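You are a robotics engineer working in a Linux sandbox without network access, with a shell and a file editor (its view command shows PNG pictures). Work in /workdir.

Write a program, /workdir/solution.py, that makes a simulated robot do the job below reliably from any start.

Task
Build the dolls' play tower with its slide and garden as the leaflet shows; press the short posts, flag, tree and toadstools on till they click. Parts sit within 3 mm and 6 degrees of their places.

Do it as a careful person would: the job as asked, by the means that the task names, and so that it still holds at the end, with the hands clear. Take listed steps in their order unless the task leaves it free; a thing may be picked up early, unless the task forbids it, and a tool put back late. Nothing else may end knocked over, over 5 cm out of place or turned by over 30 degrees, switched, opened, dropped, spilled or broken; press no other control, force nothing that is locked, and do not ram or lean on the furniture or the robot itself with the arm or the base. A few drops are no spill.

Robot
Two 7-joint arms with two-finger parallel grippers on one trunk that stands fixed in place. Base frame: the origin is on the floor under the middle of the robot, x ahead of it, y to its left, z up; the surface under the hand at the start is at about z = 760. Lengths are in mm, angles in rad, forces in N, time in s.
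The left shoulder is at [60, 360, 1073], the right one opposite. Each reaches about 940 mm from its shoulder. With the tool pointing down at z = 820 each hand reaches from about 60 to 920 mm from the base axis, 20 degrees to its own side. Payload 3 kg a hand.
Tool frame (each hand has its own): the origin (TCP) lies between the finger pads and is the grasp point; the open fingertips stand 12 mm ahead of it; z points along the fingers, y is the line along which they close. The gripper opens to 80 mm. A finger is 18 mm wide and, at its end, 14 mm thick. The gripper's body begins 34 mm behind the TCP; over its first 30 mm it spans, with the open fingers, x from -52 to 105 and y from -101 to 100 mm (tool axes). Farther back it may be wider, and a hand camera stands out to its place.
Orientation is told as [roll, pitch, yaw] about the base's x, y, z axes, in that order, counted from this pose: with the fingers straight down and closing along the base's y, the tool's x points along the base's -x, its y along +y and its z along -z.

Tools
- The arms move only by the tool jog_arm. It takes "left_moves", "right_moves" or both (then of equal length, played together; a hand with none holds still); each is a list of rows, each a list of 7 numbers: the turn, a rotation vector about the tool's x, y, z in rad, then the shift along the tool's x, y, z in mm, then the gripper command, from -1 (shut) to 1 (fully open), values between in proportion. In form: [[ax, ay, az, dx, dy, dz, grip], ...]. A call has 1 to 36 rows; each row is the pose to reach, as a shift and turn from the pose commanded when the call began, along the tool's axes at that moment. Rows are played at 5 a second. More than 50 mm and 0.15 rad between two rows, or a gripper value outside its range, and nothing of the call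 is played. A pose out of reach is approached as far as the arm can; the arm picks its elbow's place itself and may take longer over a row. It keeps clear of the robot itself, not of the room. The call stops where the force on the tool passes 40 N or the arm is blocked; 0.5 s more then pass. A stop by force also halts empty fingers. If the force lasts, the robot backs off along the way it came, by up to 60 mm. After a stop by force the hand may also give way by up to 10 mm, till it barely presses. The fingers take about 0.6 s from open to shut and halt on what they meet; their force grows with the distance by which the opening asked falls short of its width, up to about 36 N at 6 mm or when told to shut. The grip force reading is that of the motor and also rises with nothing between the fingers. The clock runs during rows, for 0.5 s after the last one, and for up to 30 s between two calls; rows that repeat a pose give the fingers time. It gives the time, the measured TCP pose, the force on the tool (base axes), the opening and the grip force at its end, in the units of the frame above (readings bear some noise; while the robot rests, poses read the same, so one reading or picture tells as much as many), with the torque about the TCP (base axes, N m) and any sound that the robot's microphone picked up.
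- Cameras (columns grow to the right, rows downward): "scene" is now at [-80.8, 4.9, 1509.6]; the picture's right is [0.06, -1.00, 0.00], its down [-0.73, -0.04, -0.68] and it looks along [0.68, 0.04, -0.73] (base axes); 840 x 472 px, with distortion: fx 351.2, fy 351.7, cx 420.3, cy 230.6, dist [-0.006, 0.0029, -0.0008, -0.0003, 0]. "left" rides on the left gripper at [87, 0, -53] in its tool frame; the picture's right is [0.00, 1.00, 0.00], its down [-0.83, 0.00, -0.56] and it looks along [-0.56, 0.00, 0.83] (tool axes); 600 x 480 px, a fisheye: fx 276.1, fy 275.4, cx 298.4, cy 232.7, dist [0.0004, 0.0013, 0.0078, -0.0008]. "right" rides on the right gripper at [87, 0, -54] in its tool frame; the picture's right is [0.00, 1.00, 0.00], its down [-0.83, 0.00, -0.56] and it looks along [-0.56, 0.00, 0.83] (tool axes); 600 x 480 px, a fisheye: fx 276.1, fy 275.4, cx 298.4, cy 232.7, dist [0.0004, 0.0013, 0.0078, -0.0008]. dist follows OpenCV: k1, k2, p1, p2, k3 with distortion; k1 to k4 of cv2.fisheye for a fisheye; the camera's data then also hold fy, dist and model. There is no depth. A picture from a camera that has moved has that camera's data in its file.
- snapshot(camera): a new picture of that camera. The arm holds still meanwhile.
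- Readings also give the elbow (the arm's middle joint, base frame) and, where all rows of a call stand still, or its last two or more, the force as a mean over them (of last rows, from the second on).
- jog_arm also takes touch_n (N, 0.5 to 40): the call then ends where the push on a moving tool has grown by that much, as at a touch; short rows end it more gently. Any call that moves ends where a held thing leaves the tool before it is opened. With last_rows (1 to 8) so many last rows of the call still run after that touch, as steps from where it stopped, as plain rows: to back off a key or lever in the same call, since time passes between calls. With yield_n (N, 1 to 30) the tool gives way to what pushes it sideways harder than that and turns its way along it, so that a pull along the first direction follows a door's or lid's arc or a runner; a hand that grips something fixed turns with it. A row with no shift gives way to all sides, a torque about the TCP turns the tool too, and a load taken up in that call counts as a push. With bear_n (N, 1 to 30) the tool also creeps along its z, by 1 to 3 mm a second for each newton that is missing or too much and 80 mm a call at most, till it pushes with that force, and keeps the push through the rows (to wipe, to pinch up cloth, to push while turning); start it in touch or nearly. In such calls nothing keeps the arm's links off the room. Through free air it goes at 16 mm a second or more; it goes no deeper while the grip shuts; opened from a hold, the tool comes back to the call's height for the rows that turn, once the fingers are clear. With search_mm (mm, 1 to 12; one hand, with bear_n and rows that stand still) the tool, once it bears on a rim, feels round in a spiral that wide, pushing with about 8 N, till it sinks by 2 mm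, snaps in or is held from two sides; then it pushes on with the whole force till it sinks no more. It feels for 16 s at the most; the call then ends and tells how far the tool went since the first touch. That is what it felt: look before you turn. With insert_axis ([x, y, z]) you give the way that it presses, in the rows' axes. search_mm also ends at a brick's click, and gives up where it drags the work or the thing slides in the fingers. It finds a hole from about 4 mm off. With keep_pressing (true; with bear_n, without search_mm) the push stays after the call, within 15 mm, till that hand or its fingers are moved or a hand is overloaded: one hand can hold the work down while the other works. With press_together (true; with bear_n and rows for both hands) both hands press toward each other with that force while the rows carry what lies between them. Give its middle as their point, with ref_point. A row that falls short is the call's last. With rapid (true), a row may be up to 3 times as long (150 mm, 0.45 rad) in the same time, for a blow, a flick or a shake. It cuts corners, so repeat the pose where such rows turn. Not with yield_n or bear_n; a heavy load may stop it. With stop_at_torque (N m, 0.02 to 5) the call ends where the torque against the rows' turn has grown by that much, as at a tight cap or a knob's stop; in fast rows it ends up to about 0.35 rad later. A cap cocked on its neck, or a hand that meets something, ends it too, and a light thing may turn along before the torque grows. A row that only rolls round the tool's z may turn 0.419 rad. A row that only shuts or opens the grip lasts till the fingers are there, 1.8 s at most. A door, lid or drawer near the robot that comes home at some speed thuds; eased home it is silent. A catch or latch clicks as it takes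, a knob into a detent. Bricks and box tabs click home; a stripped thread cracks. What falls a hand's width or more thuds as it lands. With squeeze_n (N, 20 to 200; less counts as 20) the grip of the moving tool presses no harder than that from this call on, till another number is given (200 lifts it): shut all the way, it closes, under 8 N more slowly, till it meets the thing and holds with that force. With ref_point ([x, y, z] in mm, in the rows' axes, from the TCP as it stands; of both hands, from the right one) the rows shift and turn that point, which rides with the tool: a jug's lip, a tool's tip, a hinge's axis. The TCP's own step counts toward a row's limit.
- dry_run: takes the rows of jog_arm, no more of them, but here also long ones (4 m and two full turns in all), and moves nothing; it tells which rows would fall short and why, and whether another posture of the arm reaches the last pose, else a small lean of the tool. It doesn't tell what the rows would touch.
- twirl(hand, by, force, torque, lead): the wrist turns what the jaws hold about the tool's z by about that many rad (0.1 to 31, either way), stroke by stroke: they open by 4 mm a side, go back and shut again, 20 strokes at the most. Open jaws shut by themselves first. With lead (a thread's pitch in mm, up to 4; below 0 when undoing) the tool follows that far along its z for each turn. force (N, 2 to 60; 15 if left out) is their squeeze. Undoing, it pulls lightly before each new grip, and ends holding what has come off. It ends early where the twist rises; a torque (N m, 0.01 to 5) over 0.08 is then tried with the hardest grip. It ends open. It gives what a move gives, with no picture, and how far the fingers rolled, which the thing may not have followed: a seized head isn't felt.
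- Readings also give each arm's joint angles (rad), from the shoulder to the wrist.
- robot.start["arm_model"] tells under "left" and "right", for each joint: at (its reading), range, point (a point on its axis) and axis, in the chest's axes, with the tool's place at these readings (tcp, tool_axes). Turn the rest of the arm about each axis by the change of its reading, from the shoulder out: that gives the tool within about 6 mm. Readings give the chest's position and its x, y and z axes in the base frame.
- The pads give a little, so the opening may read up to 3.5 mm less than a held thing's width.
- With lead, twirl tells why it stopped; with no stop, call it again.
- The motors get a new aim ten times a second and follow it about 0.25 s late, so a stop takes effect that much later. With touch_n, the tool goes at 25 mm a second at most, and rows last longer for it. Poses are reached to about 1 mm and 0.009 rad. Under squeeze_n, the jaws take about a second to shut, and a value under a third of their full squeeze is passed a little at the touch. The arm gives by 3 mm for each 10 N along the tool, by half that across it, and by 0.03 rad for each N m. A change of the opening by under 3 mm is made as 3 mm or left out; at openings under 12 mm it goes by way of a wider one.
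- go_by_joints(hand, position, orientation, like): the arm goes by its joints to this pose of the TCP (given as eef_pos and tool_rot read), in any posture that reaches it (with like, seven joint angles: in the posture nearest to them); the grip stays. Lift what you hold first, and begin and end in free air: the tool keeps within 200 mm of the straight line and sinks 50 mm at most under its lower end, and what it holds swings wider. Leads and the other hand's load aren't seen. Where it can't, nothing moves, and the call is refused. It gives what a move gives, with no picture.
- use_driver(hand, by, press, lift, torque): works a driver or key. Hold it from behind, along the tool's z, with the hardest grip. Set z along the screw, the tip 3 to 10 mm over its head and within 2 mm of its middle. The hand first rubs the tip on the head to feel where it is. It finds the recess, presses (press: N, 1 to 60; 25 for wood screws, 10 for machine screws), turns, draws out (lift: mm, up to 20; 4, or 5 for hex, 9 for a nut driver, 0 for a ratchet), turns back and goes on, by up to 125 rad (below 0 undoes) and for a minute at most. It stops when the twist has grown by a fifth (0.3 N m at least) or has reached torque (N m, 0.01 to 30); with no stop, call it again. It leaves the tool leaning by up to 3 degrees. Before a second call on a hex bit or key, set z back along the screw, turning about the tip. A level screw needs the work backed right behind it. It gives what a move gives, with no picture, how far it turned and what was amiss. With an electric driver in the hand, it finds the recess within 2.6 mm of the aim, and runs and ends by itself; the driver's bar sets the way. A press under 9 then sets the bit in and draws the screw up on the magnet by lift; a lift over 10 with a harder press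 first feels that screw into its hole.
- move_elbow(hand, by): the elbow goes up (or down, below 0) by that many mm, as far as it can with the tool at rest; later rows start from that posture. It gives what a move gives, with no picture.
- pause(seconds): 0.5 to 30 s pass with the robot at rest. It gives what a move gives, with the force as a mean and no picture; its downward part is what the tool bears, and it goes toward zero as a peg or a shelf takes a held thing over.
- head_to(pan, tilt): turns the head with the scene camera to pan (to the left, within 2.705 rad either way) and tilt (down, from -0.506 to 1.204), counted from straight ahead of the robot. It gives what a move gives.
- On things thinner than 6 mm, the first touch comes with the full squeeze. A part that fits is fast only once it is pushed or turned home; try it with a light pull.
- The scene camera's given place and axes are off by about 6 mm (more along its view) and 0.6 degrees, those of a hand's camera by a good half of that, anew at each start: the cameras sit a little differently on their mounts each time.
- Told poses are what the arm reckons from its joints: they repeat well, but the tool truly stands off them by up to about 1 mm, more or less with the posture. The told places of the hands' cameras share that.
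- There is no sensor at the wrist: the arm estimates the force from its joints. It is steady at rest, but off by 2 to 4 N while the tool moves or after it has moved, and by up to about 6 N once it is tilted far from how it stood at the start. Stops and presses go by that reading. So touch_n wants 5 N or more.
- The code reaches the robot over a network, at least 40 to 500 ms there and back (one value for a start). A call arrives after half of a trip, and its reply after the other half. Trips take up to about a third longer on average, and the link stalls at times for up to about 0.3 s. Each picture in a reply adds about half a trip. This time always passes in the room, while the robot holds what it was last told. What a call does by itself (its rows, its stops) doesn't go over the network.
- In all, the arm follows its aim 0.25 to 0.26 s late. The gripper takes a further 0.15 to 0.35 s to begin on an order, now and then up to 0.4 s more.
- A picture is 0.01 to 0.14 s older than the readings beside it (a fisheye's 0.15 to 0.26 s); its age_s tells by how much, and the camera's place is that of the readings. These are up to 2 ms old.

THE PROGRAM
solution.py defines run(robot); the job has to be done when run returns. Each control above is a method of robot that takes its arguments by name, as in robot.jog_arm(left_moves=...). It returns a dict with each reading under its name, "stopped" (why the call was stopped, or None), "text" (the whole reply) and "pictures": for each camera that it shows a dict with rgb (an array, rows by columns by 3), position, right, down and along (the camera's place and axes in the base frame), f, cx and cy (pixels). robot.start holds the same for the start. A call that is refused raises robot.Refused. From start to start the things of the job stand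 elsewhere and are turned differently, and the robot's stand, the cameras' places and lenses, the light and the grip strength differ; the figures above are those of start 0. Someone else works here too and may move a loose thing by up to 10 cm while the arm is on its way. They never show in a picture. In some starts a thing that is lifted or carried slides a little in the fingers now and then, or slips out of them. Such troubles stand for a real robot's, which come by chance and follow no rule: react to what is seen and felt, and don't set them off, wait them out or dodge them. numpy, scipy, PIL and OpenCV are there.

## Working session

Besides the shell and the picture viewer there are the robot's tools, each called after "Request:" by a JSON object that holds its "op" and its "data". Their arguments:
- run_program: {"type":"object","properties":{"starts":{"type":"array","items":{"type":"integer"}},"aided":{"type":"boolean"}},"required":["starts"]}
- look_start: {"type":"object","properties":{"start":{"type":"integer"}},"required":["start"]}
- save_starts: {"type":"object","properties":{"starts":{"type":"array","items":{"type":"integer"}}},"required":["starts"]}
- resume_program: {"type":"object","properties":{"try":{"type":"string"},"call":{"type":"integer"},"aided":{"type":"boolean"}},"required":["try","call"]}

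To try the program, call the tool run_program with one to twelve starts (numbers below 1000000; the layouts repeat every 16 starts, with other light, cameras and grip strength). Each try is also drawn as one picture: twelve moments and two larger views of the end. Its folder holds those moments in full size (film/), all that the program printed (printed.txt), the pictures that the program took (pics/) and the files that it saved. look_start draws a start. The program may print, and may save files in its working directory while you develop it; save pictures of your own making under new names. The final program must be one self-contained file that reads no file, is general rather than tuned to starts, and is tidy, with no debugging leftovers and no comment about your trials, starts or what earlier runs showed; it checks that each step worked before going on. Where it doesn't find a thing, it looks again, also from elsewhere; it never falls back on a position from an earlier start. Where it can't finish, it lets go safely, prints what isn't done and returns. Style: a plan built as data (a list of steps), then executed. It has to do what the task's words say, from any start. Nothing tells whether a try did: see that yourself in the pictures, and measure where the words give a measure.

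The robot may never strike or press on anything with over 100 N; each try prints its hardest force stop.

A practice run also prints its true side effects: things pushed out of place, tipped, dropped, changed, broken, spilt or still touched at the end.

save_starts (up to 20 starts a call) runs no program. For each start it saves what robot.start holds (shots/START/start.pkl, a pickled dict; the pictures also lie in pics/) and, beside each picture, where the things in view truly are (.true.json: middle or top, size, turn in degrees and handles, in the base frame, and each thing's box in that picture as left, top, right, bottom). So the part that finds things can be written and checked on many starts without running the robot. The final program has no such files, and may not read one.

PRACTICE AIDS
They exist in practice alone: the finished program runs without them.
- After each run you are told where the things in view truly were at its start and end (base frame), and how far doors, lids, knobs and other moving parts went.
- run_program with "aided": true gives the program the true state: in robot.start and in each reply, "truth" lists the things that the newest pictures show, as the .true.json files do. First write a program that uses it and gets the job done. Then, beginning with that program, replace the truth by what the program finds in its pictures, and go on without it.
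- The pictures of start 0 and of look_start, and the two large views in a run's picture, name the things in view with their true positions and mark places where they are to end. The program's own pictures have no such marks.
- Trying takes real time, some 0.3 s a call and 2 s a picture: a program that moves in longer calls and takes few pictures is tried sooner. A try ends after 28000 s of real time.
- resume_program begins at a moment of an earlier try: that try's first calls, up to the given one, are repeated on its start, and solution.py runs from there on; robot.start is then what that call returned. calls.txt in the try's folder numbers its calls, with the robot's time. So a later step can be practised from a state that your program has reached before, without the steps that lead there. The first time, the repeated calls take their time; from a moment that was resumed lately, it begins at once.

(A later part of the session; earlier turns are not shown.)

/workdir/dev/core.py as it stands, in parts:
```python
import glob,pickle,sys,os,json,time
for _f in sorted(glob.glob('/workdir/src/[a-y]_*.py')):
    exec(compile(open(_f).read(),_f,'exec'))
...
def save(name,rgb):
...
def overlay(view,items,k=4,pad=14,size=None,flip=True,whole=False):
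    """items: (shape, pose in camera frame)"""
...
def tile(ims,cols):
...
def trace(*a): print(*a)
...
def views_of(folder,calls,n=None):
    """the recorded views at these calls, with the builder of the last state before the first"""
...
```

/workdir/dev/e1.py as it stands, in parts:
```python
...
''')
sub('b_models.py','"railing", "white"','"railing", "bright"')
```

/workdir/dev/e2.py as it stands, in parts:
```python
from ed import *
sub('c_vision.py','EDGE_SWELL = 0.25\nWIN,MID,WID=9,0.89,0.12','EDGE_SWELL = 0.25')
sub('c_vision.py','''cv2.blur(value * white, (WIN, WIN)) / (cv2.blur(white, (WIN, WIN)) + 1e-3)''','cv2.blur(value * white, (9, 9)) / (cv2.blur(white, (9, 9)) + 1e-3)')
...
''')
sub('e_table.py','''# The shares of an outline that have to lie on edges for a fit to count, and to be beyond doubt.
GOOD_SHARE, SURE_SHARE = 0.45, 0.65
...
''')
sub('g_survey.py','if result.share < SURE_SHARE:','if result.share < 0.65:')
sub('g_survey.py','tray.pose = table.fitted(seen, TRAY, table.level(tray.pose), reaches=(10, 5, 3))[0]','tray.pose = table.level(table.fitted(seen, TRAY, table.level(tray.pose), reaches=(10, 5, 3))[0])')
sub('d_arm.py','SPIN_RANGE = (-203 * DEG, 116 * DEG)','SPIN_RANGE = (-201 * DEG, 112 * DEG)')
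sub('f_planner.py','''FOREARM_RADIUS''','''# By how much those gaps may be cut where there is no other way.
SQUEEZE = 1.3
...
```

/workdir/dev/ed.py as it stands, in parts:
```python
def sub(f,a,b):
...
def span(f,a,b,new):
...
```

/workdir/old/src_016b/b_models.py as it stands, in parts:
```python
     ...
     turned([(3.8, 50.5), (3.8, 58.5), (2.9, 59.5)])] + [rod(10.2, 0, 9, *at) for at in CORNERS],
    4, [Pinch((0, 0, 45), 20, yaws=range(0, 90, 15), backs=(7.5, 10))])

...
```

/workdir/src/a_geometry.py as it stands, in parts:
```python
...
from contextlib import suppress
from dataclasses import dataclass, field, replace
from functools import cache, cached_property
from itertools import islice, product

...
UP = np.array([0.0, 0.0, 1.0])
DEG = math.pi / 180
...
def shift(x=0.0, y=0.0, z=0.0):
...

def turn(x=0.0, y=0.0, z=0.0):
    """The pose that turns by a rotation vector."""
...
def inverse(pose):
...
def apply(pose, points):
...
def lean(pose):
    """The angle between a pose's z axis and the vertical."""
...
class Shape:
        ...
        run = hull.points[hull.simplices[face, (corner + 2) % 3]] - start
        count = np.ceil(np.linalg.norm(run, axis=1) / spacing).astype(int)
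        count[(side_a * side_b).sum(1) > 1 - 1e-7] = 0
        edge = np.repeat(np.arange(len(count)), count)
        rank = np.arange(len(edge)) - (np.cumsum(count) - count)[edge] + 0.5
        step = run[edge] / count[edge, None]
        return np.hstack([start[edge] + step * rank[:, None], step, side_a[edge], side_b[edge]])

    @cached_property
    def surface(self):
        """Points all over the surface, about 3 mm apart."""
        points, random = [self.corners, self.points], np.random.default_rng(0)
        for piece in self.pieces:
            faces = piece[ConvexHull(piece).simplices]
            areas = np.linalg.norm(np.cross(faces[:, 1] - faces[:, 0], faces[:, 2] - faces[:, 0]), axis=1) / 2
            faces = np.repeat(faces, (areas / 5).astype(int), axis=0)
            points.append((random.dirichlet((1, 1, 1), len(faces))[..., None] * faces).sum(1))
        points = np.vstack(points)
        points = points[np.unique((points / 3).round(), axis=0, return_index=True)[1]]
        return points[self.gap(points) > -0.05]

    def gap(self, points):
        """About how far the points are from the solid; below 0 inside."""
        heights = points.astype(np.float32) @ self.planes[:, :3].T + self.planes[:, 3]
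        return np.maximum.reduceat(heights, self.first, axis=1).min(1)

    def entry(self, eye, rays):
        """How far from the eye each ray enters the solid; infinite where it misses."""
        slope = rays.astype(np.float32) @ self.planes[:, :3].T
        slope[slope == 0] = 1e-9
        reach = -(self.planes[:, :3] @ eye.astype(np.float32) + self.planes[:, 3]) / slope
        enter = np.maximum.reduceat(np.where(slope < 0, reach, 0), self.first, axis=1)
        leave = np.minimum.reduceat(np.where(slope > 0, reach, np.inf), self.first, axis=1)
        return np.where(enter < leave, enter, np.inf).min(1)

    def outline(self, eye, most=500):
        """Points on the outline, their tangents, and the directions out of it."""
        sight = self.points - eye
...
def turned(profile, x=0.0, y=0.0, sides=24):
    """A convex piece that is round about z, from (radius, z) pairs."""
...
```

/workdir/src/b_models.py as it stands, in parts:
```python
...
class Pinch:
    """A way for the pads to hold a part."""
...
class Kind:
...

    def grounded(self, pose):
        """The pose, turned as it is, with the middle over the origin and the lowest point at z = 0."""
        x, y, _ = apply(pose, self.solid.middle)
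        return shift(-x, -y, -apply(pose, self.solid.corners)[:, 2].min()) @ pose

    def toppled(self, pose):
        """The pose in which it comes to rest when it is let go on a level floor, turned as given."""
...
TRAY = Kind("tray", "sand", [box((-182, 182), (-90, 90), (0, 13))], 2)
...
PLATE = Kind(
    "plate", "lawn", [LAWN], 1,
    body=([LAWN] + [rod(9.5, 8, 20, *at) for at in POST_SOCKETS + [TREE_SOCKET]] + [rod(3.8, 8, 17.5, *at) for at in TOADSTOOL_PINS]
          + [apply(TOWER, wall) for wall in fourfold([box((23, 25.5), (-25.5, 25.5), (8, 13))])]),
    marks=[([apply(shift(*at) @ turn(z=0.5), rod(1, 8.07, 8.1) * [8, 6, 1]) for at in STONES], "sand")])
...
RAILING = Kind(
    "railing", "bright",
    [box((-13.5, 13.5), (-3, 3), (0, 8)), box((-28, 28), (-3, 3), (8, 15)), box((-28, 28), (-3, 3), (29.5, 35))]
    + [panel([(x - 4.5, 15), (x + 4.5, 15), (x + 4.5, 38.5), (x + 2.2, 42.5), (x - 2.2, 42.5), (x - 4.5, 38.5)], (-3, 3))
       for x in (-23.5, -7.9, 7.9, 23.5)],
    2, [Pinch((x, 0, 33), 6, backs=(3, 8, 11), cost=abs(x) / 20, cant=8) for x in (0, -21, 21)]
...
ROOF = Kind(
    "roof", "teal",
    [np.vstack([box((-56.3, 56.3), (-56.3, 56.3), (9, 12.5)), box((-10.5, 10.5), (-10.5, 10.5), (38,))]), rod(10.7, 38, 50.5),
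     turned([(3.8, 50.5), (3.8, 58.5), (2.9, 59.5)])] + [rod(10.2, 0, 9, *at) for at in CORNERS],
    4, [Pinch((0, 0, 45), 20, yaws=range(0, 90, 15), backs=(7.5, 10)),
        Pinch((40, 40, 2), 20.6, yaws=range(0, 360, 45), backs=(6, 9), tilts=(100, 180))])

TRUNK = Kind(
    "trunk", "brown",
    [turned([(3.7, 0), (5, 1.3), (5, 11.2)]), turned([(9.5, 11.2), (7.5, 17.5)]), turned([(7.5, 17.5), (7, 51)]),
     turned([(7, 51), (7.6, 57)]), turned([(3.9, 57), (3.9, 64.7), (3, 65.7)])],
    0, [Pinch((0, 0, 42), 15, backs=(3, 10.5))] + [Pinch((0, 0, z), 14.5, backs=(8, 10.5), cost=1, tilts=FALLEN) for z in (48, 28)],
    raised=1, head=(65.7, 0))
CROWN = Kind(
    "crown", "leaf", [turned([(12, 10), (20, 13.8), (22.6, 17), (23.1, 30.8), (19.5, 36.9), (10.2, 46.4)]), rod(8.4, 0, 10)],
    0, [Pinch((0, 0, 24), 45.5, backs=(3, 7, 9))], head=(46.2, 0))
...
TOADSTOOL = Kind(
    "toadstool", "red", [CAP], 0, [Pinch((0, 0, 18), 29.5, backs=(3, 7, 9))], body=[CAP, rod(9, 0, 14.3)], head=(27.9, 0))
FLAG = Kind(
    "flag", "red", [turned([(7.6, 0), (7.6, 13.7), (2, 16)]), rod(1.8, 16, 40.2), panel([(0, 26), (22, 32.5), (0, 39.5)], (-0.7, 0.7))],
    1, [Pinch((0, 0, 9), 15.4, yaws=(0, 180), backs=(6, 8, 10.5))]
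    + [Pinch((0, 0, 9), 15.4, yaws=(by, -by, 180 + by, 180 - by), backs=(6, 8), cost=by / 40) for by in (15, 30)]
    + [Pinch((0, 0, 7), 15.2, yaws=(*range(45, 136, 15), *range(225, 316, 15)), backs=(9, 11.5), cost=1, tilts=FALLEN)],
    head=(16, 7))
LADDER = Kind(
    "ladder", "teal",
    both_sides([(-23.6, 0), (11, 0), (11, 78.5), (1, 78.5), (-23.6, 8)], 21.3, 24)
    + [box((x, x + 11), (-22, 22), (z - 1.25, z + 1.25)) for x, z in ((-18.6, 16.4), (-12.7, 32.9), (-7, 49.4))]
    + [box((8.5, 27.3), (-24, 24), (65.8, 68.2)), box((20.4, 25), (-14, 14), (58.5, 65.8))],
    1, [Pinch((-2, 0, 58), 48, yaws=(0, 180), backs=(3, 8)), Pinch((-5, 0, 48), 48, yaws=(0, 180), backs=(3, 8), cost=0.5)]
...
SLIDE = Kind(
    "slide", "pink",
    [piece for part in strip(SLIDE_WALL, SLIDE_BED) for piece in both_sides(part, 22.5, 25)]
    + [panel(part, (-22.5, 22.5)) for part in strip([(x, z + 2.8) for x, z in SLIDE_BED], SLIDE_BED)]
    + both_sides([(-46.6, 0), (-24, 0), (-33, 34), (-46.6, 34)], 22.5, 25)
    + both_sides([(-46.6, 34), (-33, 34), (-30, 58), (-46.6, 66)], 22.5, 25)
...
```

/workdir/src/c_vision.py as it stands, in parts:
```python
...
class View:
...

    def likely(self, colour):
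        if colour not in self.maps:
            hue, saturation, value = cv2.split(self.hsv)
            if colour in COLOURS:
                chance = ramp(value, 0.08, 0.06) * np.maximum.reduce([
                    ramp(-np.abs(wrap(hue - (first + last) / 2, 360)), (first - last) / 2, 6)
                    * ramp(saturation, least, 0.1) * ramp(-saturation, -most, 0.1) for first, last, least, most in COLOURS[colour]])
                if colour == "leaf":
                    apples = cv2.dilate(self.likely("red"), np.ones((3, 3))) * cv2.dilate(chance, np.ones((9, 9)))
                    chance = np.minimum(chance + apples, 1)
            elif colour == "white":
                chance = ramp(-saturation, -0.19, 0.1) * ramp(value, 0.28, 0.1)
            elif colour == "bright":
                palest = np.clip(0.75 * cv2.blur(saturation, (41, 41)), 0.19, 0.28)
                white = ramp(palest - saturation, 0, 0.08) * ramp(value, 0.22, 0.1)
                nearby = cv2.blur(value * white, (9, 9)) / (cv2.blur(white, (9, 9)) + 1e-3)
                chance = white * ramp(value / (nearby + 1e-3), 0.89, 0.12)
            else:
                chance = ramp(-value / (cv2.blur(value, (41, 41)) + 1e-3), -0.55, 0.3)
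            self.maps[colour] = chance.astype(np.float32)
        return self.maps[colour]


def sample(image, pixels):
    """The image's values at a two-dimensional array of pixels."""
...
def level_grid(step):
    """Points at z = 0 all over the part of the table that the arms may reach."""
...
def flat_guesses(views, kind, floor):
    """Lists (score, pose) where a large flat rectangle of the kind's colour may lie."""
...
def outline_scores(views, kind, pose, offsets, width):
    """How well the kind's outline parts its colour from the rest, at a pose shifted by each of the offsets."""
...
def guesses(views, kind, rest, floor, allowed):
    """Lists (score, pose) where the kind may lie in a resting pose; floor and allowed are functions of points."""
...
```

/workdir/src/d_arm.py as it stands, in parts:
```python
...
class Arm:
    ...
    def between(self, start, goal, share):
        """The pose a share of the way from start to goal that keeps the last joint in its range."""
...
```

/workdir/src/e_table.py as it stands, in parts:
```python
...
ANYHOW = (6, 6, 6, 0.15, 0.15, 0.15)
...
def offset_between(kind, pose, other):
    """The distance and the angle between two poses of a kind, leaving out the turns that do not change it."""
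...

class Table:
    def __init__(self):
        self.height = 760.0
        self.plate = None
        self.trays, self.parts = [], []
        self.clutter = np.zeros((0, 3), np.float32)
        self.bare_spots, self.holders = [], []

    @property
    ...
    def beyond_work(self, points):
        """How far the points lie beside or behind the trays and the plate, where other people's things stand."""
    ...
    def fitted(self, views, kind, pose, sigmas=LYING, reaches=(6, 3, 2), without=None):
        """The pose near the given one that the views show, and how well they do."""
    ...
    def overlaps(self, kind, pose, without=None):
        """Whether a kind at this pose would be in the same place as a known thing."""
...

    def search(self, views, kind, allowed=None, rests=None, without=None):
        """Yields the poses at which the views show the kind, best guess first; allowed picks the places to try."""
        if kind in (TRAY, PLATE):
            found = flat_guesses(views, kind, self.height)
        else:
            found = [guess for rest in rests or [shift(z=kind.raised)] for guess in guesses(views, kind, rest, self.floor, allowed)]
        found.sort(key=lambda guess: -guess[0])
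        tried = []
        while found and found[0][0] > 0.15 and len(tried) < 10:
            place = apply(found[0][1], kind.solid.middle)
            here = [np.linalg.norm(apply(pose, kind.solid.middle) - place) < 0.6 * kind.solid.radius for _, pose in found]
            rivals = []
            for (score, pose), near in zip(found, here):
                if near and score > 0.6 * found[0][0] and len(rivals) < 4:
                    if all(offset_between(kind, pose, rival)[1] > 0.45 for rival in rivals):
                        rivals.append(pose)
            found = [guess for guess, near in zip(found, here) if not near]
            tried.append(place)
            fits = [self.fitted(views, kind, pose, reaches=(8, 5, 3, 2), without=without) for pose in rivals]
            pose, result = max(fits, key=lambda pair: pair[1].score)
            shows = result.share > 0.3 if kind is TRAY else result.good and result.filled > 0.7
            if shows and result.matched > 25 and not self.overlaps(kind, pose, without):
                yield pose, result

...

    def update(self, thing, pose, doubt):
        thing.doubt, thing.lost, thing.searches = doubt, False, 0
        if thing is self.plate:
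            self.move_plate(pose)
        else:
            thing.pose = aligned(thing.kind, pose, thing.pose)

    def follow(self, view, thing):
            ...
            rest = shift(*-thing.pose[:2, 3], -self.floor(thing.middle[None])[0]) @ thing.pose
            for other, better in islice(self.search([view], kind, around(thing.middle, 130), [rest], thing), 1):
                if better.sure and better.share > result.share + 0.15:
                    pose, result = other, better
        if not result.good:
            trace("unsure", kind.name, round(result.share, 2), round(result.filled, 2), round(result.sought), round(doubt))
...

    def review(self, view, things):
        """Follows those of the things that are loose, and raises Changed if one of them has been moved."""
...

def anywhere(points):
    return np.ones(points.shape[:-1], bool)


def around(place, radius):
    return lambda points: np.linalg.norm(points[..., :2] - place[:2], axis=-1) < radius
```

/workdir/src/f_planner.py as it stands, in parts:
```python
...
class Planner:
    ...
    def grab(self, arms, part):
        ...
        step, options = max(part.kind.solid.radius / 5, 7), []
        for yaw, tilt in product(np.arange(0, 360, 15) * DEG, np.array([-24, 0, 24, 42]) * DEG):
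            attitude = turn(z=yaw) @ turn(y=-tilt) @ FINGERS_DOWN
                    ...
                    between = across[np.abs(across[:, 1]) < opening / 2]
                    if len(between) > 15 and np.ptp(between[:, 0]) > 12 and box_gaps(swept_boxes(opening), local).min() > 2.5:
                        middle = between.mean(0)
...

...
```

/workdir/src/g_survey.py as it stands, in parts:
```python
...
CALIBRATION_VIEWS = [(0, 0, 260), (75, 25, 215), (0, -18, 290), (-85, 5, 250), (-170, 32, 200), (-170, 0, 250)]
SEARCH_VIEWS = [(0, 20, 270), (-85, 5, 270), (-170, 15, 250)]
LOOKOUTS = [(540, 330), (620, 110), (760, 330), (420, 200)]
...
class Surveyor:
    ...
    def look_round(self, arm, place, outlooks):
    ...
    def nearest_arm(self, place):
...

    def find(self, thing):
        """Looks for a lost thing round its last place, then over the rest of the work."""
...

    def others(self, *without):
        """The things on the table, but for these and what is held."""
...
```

```bash
cd /workdir/dev; python - <<'E'
from ed import *
sub('b_models.py','''backs=(7.5, 10)),
        Pinch((40, 40, 2), 20.6, yaws=range(0, 360, 45), backs=(6, 9), tilts=(100, 180))])''','''backs=(7.5, 10))])''')
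sub('f_planner.py','np.array([-24, 0, 24, 42])','np.array([-26, 0, 18, 32, 44])')
sub('f_planner.py','np.ptp(between[:, 0]) > 12','np.ptp(between[:, 0]) > 10')
sub('b_models.py','''    def grounded(self, pose):''','''    @cached_property
    def attitudes(self):
        """All the ways in which it can be turned, some 18 degrees apart."""
        rolls = np.arange(0, 2 * math.pi / self.folds, math.pi / 10) if self.folds else [0]
        return [turn(z=toward) @ turn(y=tilt) @ turn(z=roll) for tilt in np.linspace(0, math.pi, 11)
                for toward in np.linspace(0, 2 * math.pi, max(round(20 * math.sin(tilt)), 1), endpoint=False) for roll in rolls]

    def grounded(self, pose):''')
f='c_vision.py'
span(f,'''    @cached_property
    def open_part(''','    def likely(','''    @cached_property
    def coarse_rays(self):
        """The directions in the base frame that show at every fourth pixel."""
        return self.rays(np.mgrid[:self.size[1]:4, :self.size[0]:4][::-1].transpose(1, 2, 0) + 1.5) @ self.pose[:3, :3].T

    def depths(self, shape, pose):
        """How far away a shape at a pose is along the coarse rays; infinite where they miss it."""
        eye, rays = apply(inverse(pose), self.pose[:3, 3]), self.coarse_rays @ pose[:3, :3]
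        near = np.linalg.norm(np.cross(rays, shape.middle - eye), axis=-1) < shape.radius
        depths = np.full(near.shape, np.inf, np.float32)
        depths[near] = shape.entry(eye, rays[near])
        return depths

    def enlarged(self, coarse):
        return cv2.resize(coarse.astype(np.float32), tuple(map(int, self.size)))

    @cached_property
    def open_part(self):
        """1 where the picture shows the room, 0 outside the lens's circle and on the hand."""
        return self.enlarged(np.isinf(self.depths(self.hand, self.tool)) & self.shows(self.pixels(self.coarse_rays @ self.pose[:3, :3])))

''')
open('/workdir/src/'+f,'a').write('''def guesses_at(views, kind, spot):
    """Lists (score, pose) for the kind in every attitude, with its middle near a spot."""
    shape = kind.looks[0][0]
    step = max(shape.radius / 8, 2.5)
    offsets = np.array(list(product(range(-2, 3), repeat=3))) * step
    found = []
    for attitude in kind.attitudes:
        pose = shift(*spot) @ attitude @ shift(*-shape.surface.mean(0))
        scores = outline_scores(views, kind, pose, offsets, step)
        found.append((float(scores.max()), shift(*offsets[scores.argmax()]) @ pose))
    return found


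''')
f='e_table.py'
span(f,'    def search(self','    def update(','''    def search(self, views, kind, allowed=None, rest=None, without=None):
        """Yields the poses at which the views show the kind at rest, best guess first; allowed picks the places to try."""
        if kind in (TRAY, PLATE):
            found = flat_guesses(views, kind, self.height)
        else:
            found = guesses(views, kind, shift(z=kind.raised) if rest is None else rest, self.floor, allowed)
        found.sort(key=lambda guess: -guess[0])
        for _ in range(10):
            if not found or found[0][0] < 0.15:
                return
            place = apply(found[0][1], kind.solid.middle)
            here = [np.linalg.norm(apply(pose, kind.solid.middle) - place) < 0.6 * kind.solid.radius for _, pose in found]
            fits = [self.fitted(views, kind, pose, reaches=(8, 5, 3, 2), without=without)
                    for pose in rivals(kind, list(compress(found, here)), 4)]
            found = [guess for guess, near in zip(found, here) if not near]
            pose, result = max(fits, key=lambda pair: pair[1].score)
            shows = result.share > 0.3 if kind is TRAY else result.good and result.filled > 0.7
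            if shows and result.matched > 25 and not self.overlaps(kind, pose, without):
                yield pose, result

    def free_depths(self, view, thing):
        """How far off a lost thing would show in each direction of a view: up to other parts, but not before like ones."""
        depths = np.full(view.coarse_rays.shape[:2], 2000, np.float32)
        for part in self.parts:
            if not part.lost:
                reached = view.depths(part.kind.solid, part.pose)
                depths = np.minimum(depths, np.where(np.isfinite(reached) & (part.kind.colour == thing.kind.colour), 0, reached))
        return view.enlarged(cv2.erode(depths, np.ones((2, 2))))

    def clues(self, views, thing, place):
        """Lists the spots round a place where the views show the colour of a lost part, the likeliest first."""
        radius = thing.kind.looks[0][0].radius
        step = float(np.clip(radius / 8, 4, 8))
        cells = level_grid(step)
        allowed = around(place, 240)(cells) & (self.beyond_work(cells) < 110)
        grid = cells[:, :, None] + np.outer(self.height + np.arange(4, 240, step), UP)
        points, votes, voters = grid[allowed], 0, 0
        for view in views:
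            local = apply(inverse(view.pose), points)
            pixels = view.pixels(local)
            shown = sample(view.open_part, pixels) * (np.linalg.norm(local, axis=-1) < sample(self.free_depths(view, thing), pixels))
            votes, voters = votes + shown * sample(cv2.dilate(view.likely(thing.kind.colour), None), pixels), voters + shown
        filled = np.zeros(grid.shape[:3], np.float32)
        filled[allowed] = (votes > 1.5) * (votes > 0.7 * voters) * votes * (points[..., 2] > self.floor(points) + 1)
        density = ndimage.gaussian_filter(filled, radius / 3 / step) - ndimage.gaussian_filter(filled, radius / step)
        density /= 1 + np.linalg.norm((grid - thing.middle)[..., :2], axis=-1) / 300
        spots, evidence, weights = [], grid[filled > 0], filled[filled > 0]
        while len(spots) < 3 and density.max() > 0.01:
            spot = grid[np.unravel_index(density.argmax(), density.shape)]
            density[np.linalg.norm(grid - spot, axis=-1) < radius + 15] = 0
            for _ in range(3):
                spot = np.average(evidence, axis=0, weights=weights * (np.linalg.norm(evidence - spot, axis=1) < 1.2 * radius) + 1e-9)
            spots.append(spot)
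        return spots

    def locate(self, views, thing, spot):
        """Seeks a lost part at a spot, however it may be turned. Tells whether it was found."""
        kind, found, masked = thing.kind, [], [copy(view) for view in views]
        for view in masked:
            view.open_part = view.open_part * (self.free_depths(view, thing) > np.linalg.norm(spot - view.pose[:3, 3]))
        for pose in rivals(kind, guesses_at(masked, kind, spot), 10):
            for reaches in ((12, 8, 5), (5, 3, 2)):
                pose, result = self.fitted(views, kind, pose, ANYHOW, reaches, thing)
            found.append((result.score, pose, result))
            rest, middle = kind.toppled(pose), apply(pose, kind.solid.middle)
            floor, base = self.floor(middle[None])[0], middle[2] - apply(rest, kind.solid.middle)[2]
            pose, result = self.fitted(views, kind, shift(*middle[:2], floor if base < floor + 4 else base) @ rest, without=thing)
            found.append((result.score * (1.3 if lean(pose) < 0.05 else 1.2), pose, result))
        trace("locate", kind.name, spot.round(), *[f"| {s:.0f} {p[:3, 3].round()} {lean(p) / DEG:.0f} {r.share:.2f} {r.filled:.2f}" for s, p, r in sorted(found, key=lambda o: -o[0])[:3]])
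        _, pose, result = max(found, key=lambda option: option[0])
        return result.good and self.accept(thing, pose, result)

    def accept(self, thing, pose, result):
        """Takes the pose for a lost thing if enough of it shows and it is room for it there. Tells whether that is so."""
        points = apply(pose, thing.kind.solid.corners)
        if result.matched < 60 or points[:, 2].min() < self.height - 4 or thing is not self.plate and self.overlaps(thing.kind, pose, thing):
            return False
        self.update(thing, pose, 3.0)
        return True

''')
sub(f,'''class Table:''','''def rivals(kind, scored, most):
    """The best of the (score, pose) guesses that are turned unlike each other."""
    scored, chosen = sorted(scored, key=lambda guess: -guess[0]), []
    for score, pose in scored:
        if len(chosen) == most or chosen and score < 0.6 * scored[0][0]:
            break
        if all(offset_between(kind, pose, rival)[1] > 0.45 for rival in chosen):
            chosen.append(pose)
    return chosen


class Table:''')
sub(f,'''around(thing.middle, 130), [rest], thing), 1):
                if better.sure and better.share > result.share + 0.15:
                    pose, result = other, better
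''','''around(thing.middle, 130), rest, thing), 1):
                if better.sure and better.share > result.share + 0.15:
                    trace("elsewhere", kind.name, (other - thing.pose)[:3, 3], round(result.share, 2), round(result.filled, 2), round(better.share, 2))
                    if result.filled < 0.45 and kind is not RAILING:
                        self.update(thing, other, doubt)
                    thing.lost = True
                    return True
''')
span(f,'def anywhere(','def around(','')
sub('a_geometry.py','from itertools import islice, product','from itertools import compress, islice, product')
sub('a_geometry.py','from dataclasses','from copy import copy\nfrom dataclasses')
f='g_survey.py'
sub(f,'SEARCH_VIEWS = [(0, 20, 270), (-85, 5, 270), (-170, 15, 250)]','SEARCH_VIEWS = [(75, 0, 210), (0, 5, 210), (-85, 0, 210), (-170, 10, 210)]')
span(f,'    def find(self','    def others(','''    def search_at(self, place):
        return self.look_round(self.nearest_arm(place), place, SEARCH_VIEWS)

    def seek(self, thing, place, tried):
        """Looks for a lost thing round a place, and more closely where there is a sign of it. Gives the views if it is found."""
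        table = self.table
        views = self.search_at(place)
        pose, result = table.fitted(views, thing.kind, thing.pose, without=thing)
        if result.sure and table.accept(thing, pose, result):
            trace("still there", thing.kind.name)
            return views
        if thing is table.plate:
            return any(table.accept(thing, *found) for found in table.search(views, PLATE)) and views
        for spot in table.clues(views, thing, place):
            if all(np.linalg.norm(spot - other) > 15 for other in tried):
                tried.append(spot)
                close = views if np.linalg.norm((spot - place)[:2]) < 45 else self.search_at(spot)
                if table.locate(close, thing, spot):
                    return close
        return None

    def find(self, thing):
        """Looks for a lost thing round its last place, then over the rest of the work."""
        table, tried = self.table, []
        sides = [table.plate.middle + offset for offset in ([-220, 170, 0], [-220, -170, 0], [130, 0, 0])]
        places = [base.middle for base in table.trays + [table.plate]] + sides
        thing.searches += 1
        for x, y, _ in [thing.middle] + sorted(places, key=lambda place: np.linalg.norm(place - thing.middle)):
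            views = self.seek(thing, np.array([x, y, table.height + 20]), tried)
            if views:
                with suppress(Changed):
                    table.review(views[1], self.others(thing))
                return

''')
E
cat > t44.py <<'E'
from core import *
b,vs=views_of('016_start1',[610,612,614]); t=b.table
th=[p for p in t.parts if p.kind is TOADSTOOL and not p.step][0]; th.lost=True; th.pose=shift(710,40,760)
place=np.array([700,60,780])
t0=time.time(); c=t.clues(vs,th,place); print(c,time.time()-t0)
t0=time.time(); print(t.locate(vs,th,c[0]),time.time()-t0)
ims=[]
for v in vs: ims+=[overlay(v,[(TOADSTOOL.solid,inverse(v.pose)@th.pose)],size=(250,250))]
for kind in (SLIDE,LADDER,FLAG,ROOF,TRUNK,RAILING,CROWN):
    p=[p for p in t.parts if p.kind is kind][0]; true=p.pose.copy(); p.lost=True
    t0=time.time(); c=t.clues(vs,p,p.middle); print(kind.name,p.middle,c,round(time.time()-t0))
    if c: t0=time.time(); print(t.locate(vs,p,c[0]),round(time.time()-t0),offset_between(kind,true,p.pose))
    p.pose=true; p.lost=False
save('v',tile(ims,6))
E
python t44.py
```

```text
[array([694.17,  86.7 , 777.74]), array([916.03,  40.  , 857.97]), array([930., 124., 840.])] 1.4912173748016357
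locate toadstool [694.  87. 778.] | 114 [676.  95. 776.] 99 0.79 0.86 | 113 [676.  95. 776.] 99 0.79 0.86 | 112 [676.  96. 777.] 103 0.78 0.87
True 1.018179178237915
slide [626.71 -60.39 807.55] [array([660.76, -71.96, 824.75]), array([ 584.41, -206.04,  784.02]), array([694.12,  90.73, 782.35])] 0
locate slide [661. -72. 825.] | 165 [628. -58. 768.] 0 0.96 0.98 | 122 [628. -59. 768.] 1 0.95 0.98 | 50 [636. -43. 793.] 16 0.62 0.81
True 8 (2.637223417201858, 0.0038753705123939536)
ladder [788.45 -23.7  807.45] [array([792.76, -20.3 , 792.52]), array([957.67,  41.68, 812.33]), array([792.7 , -20.26, 792.67])] 0
locate ladder [793. -20. 793.] | 500 [792. -23. 768.] 0 0.90 0.96 | 493 [791. -23. 768.] 0 0.88 0.96 | 327 [790. -23. 768.] 1 0.82 0.97
True 9 (1.4712483452606708, 0.016667100324225536)
flag [719.13 -39.43 986.9 ] [array([ 582.58, -206.74,  779.49]), array([ 594.67, -122.88,  862.7 ]), array([ 584.51, -202.56,  782.04])] 2
locate flag [ 583. -207.  779.] | 34 [ 586. -200.  783.] 107 0.70 0.94 | 26 [ 573. -222.  770.] 66 0.61 0.89 | 24 [ 571. -221.  770.] 54 0.61 0.87
False 7 (0.0, 0.0)
roof [726.19 -37.83 945.35] [array([718.35, -66.98, 891.67]), array([718.2 , -83.89, 878.68]), array([ 721.48, -111.24,  854.53])] 0
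locate roof [718. -67. 892.] | 1089 [728. -37. 914.] 0 0.99 1.00 | 1089 [728. -37. 914.] 0 0.99 1.00 | 1089 [728. -37. 914.] 0 0.99 1.00
True 4 (2.622429110624602, 0.0014550599846253462)
trunk [583.04   5.58 801.55] [array([584.83,   6.84, 801.47]), array([586.05,   8.21, 804.6 ]), array([ 591.91, -205.08,  777.36])] 1
locate trunk [585.   7. 801.] | 203 [585.   7. 768.] 0 0.92 0.93 | 159 [585.   7. 769.] 0 0.93 0.93 | 89 [585.   8. 834.] 180 0.67 0.84
True 1 (2.1044673026703196, 5.5312122826723234e-05)
railing [716.67   4.11 847.25] [array([644.89, 102.84, 914.85]), array([740.52, 110.57, 789.86]), array([661.33, 103.33, 814.2 ])] 1
locate railing [645. 103. 915.] | 42 [650.  84. 926.] 85 0.34 0.97 | 31 [645. 124. 922.] 82 0.27 0.98 | 31 [626.  97. 917.] 67 0.29 1.00
False 3 (0.0, 0.0)
crown [ 663.17 -218.14  788.94] [array([ 664.31, -221.56,  791.39]), array([ 668.09, -205.99,  807.76]), array([ 661.87, -229.69,  784.39])] 1
locate crown [ 664. -222.  791.] | 126 [ 664. -218.  764.] 0 0.85 0.85 | 126 [ 665. -218.  764.] 0 0.85 0.86 | 125 [ 675. -197.  786.] 88 0.85 0.89
True 1 (2.469688207074251, 0.00018159882611934184)
```

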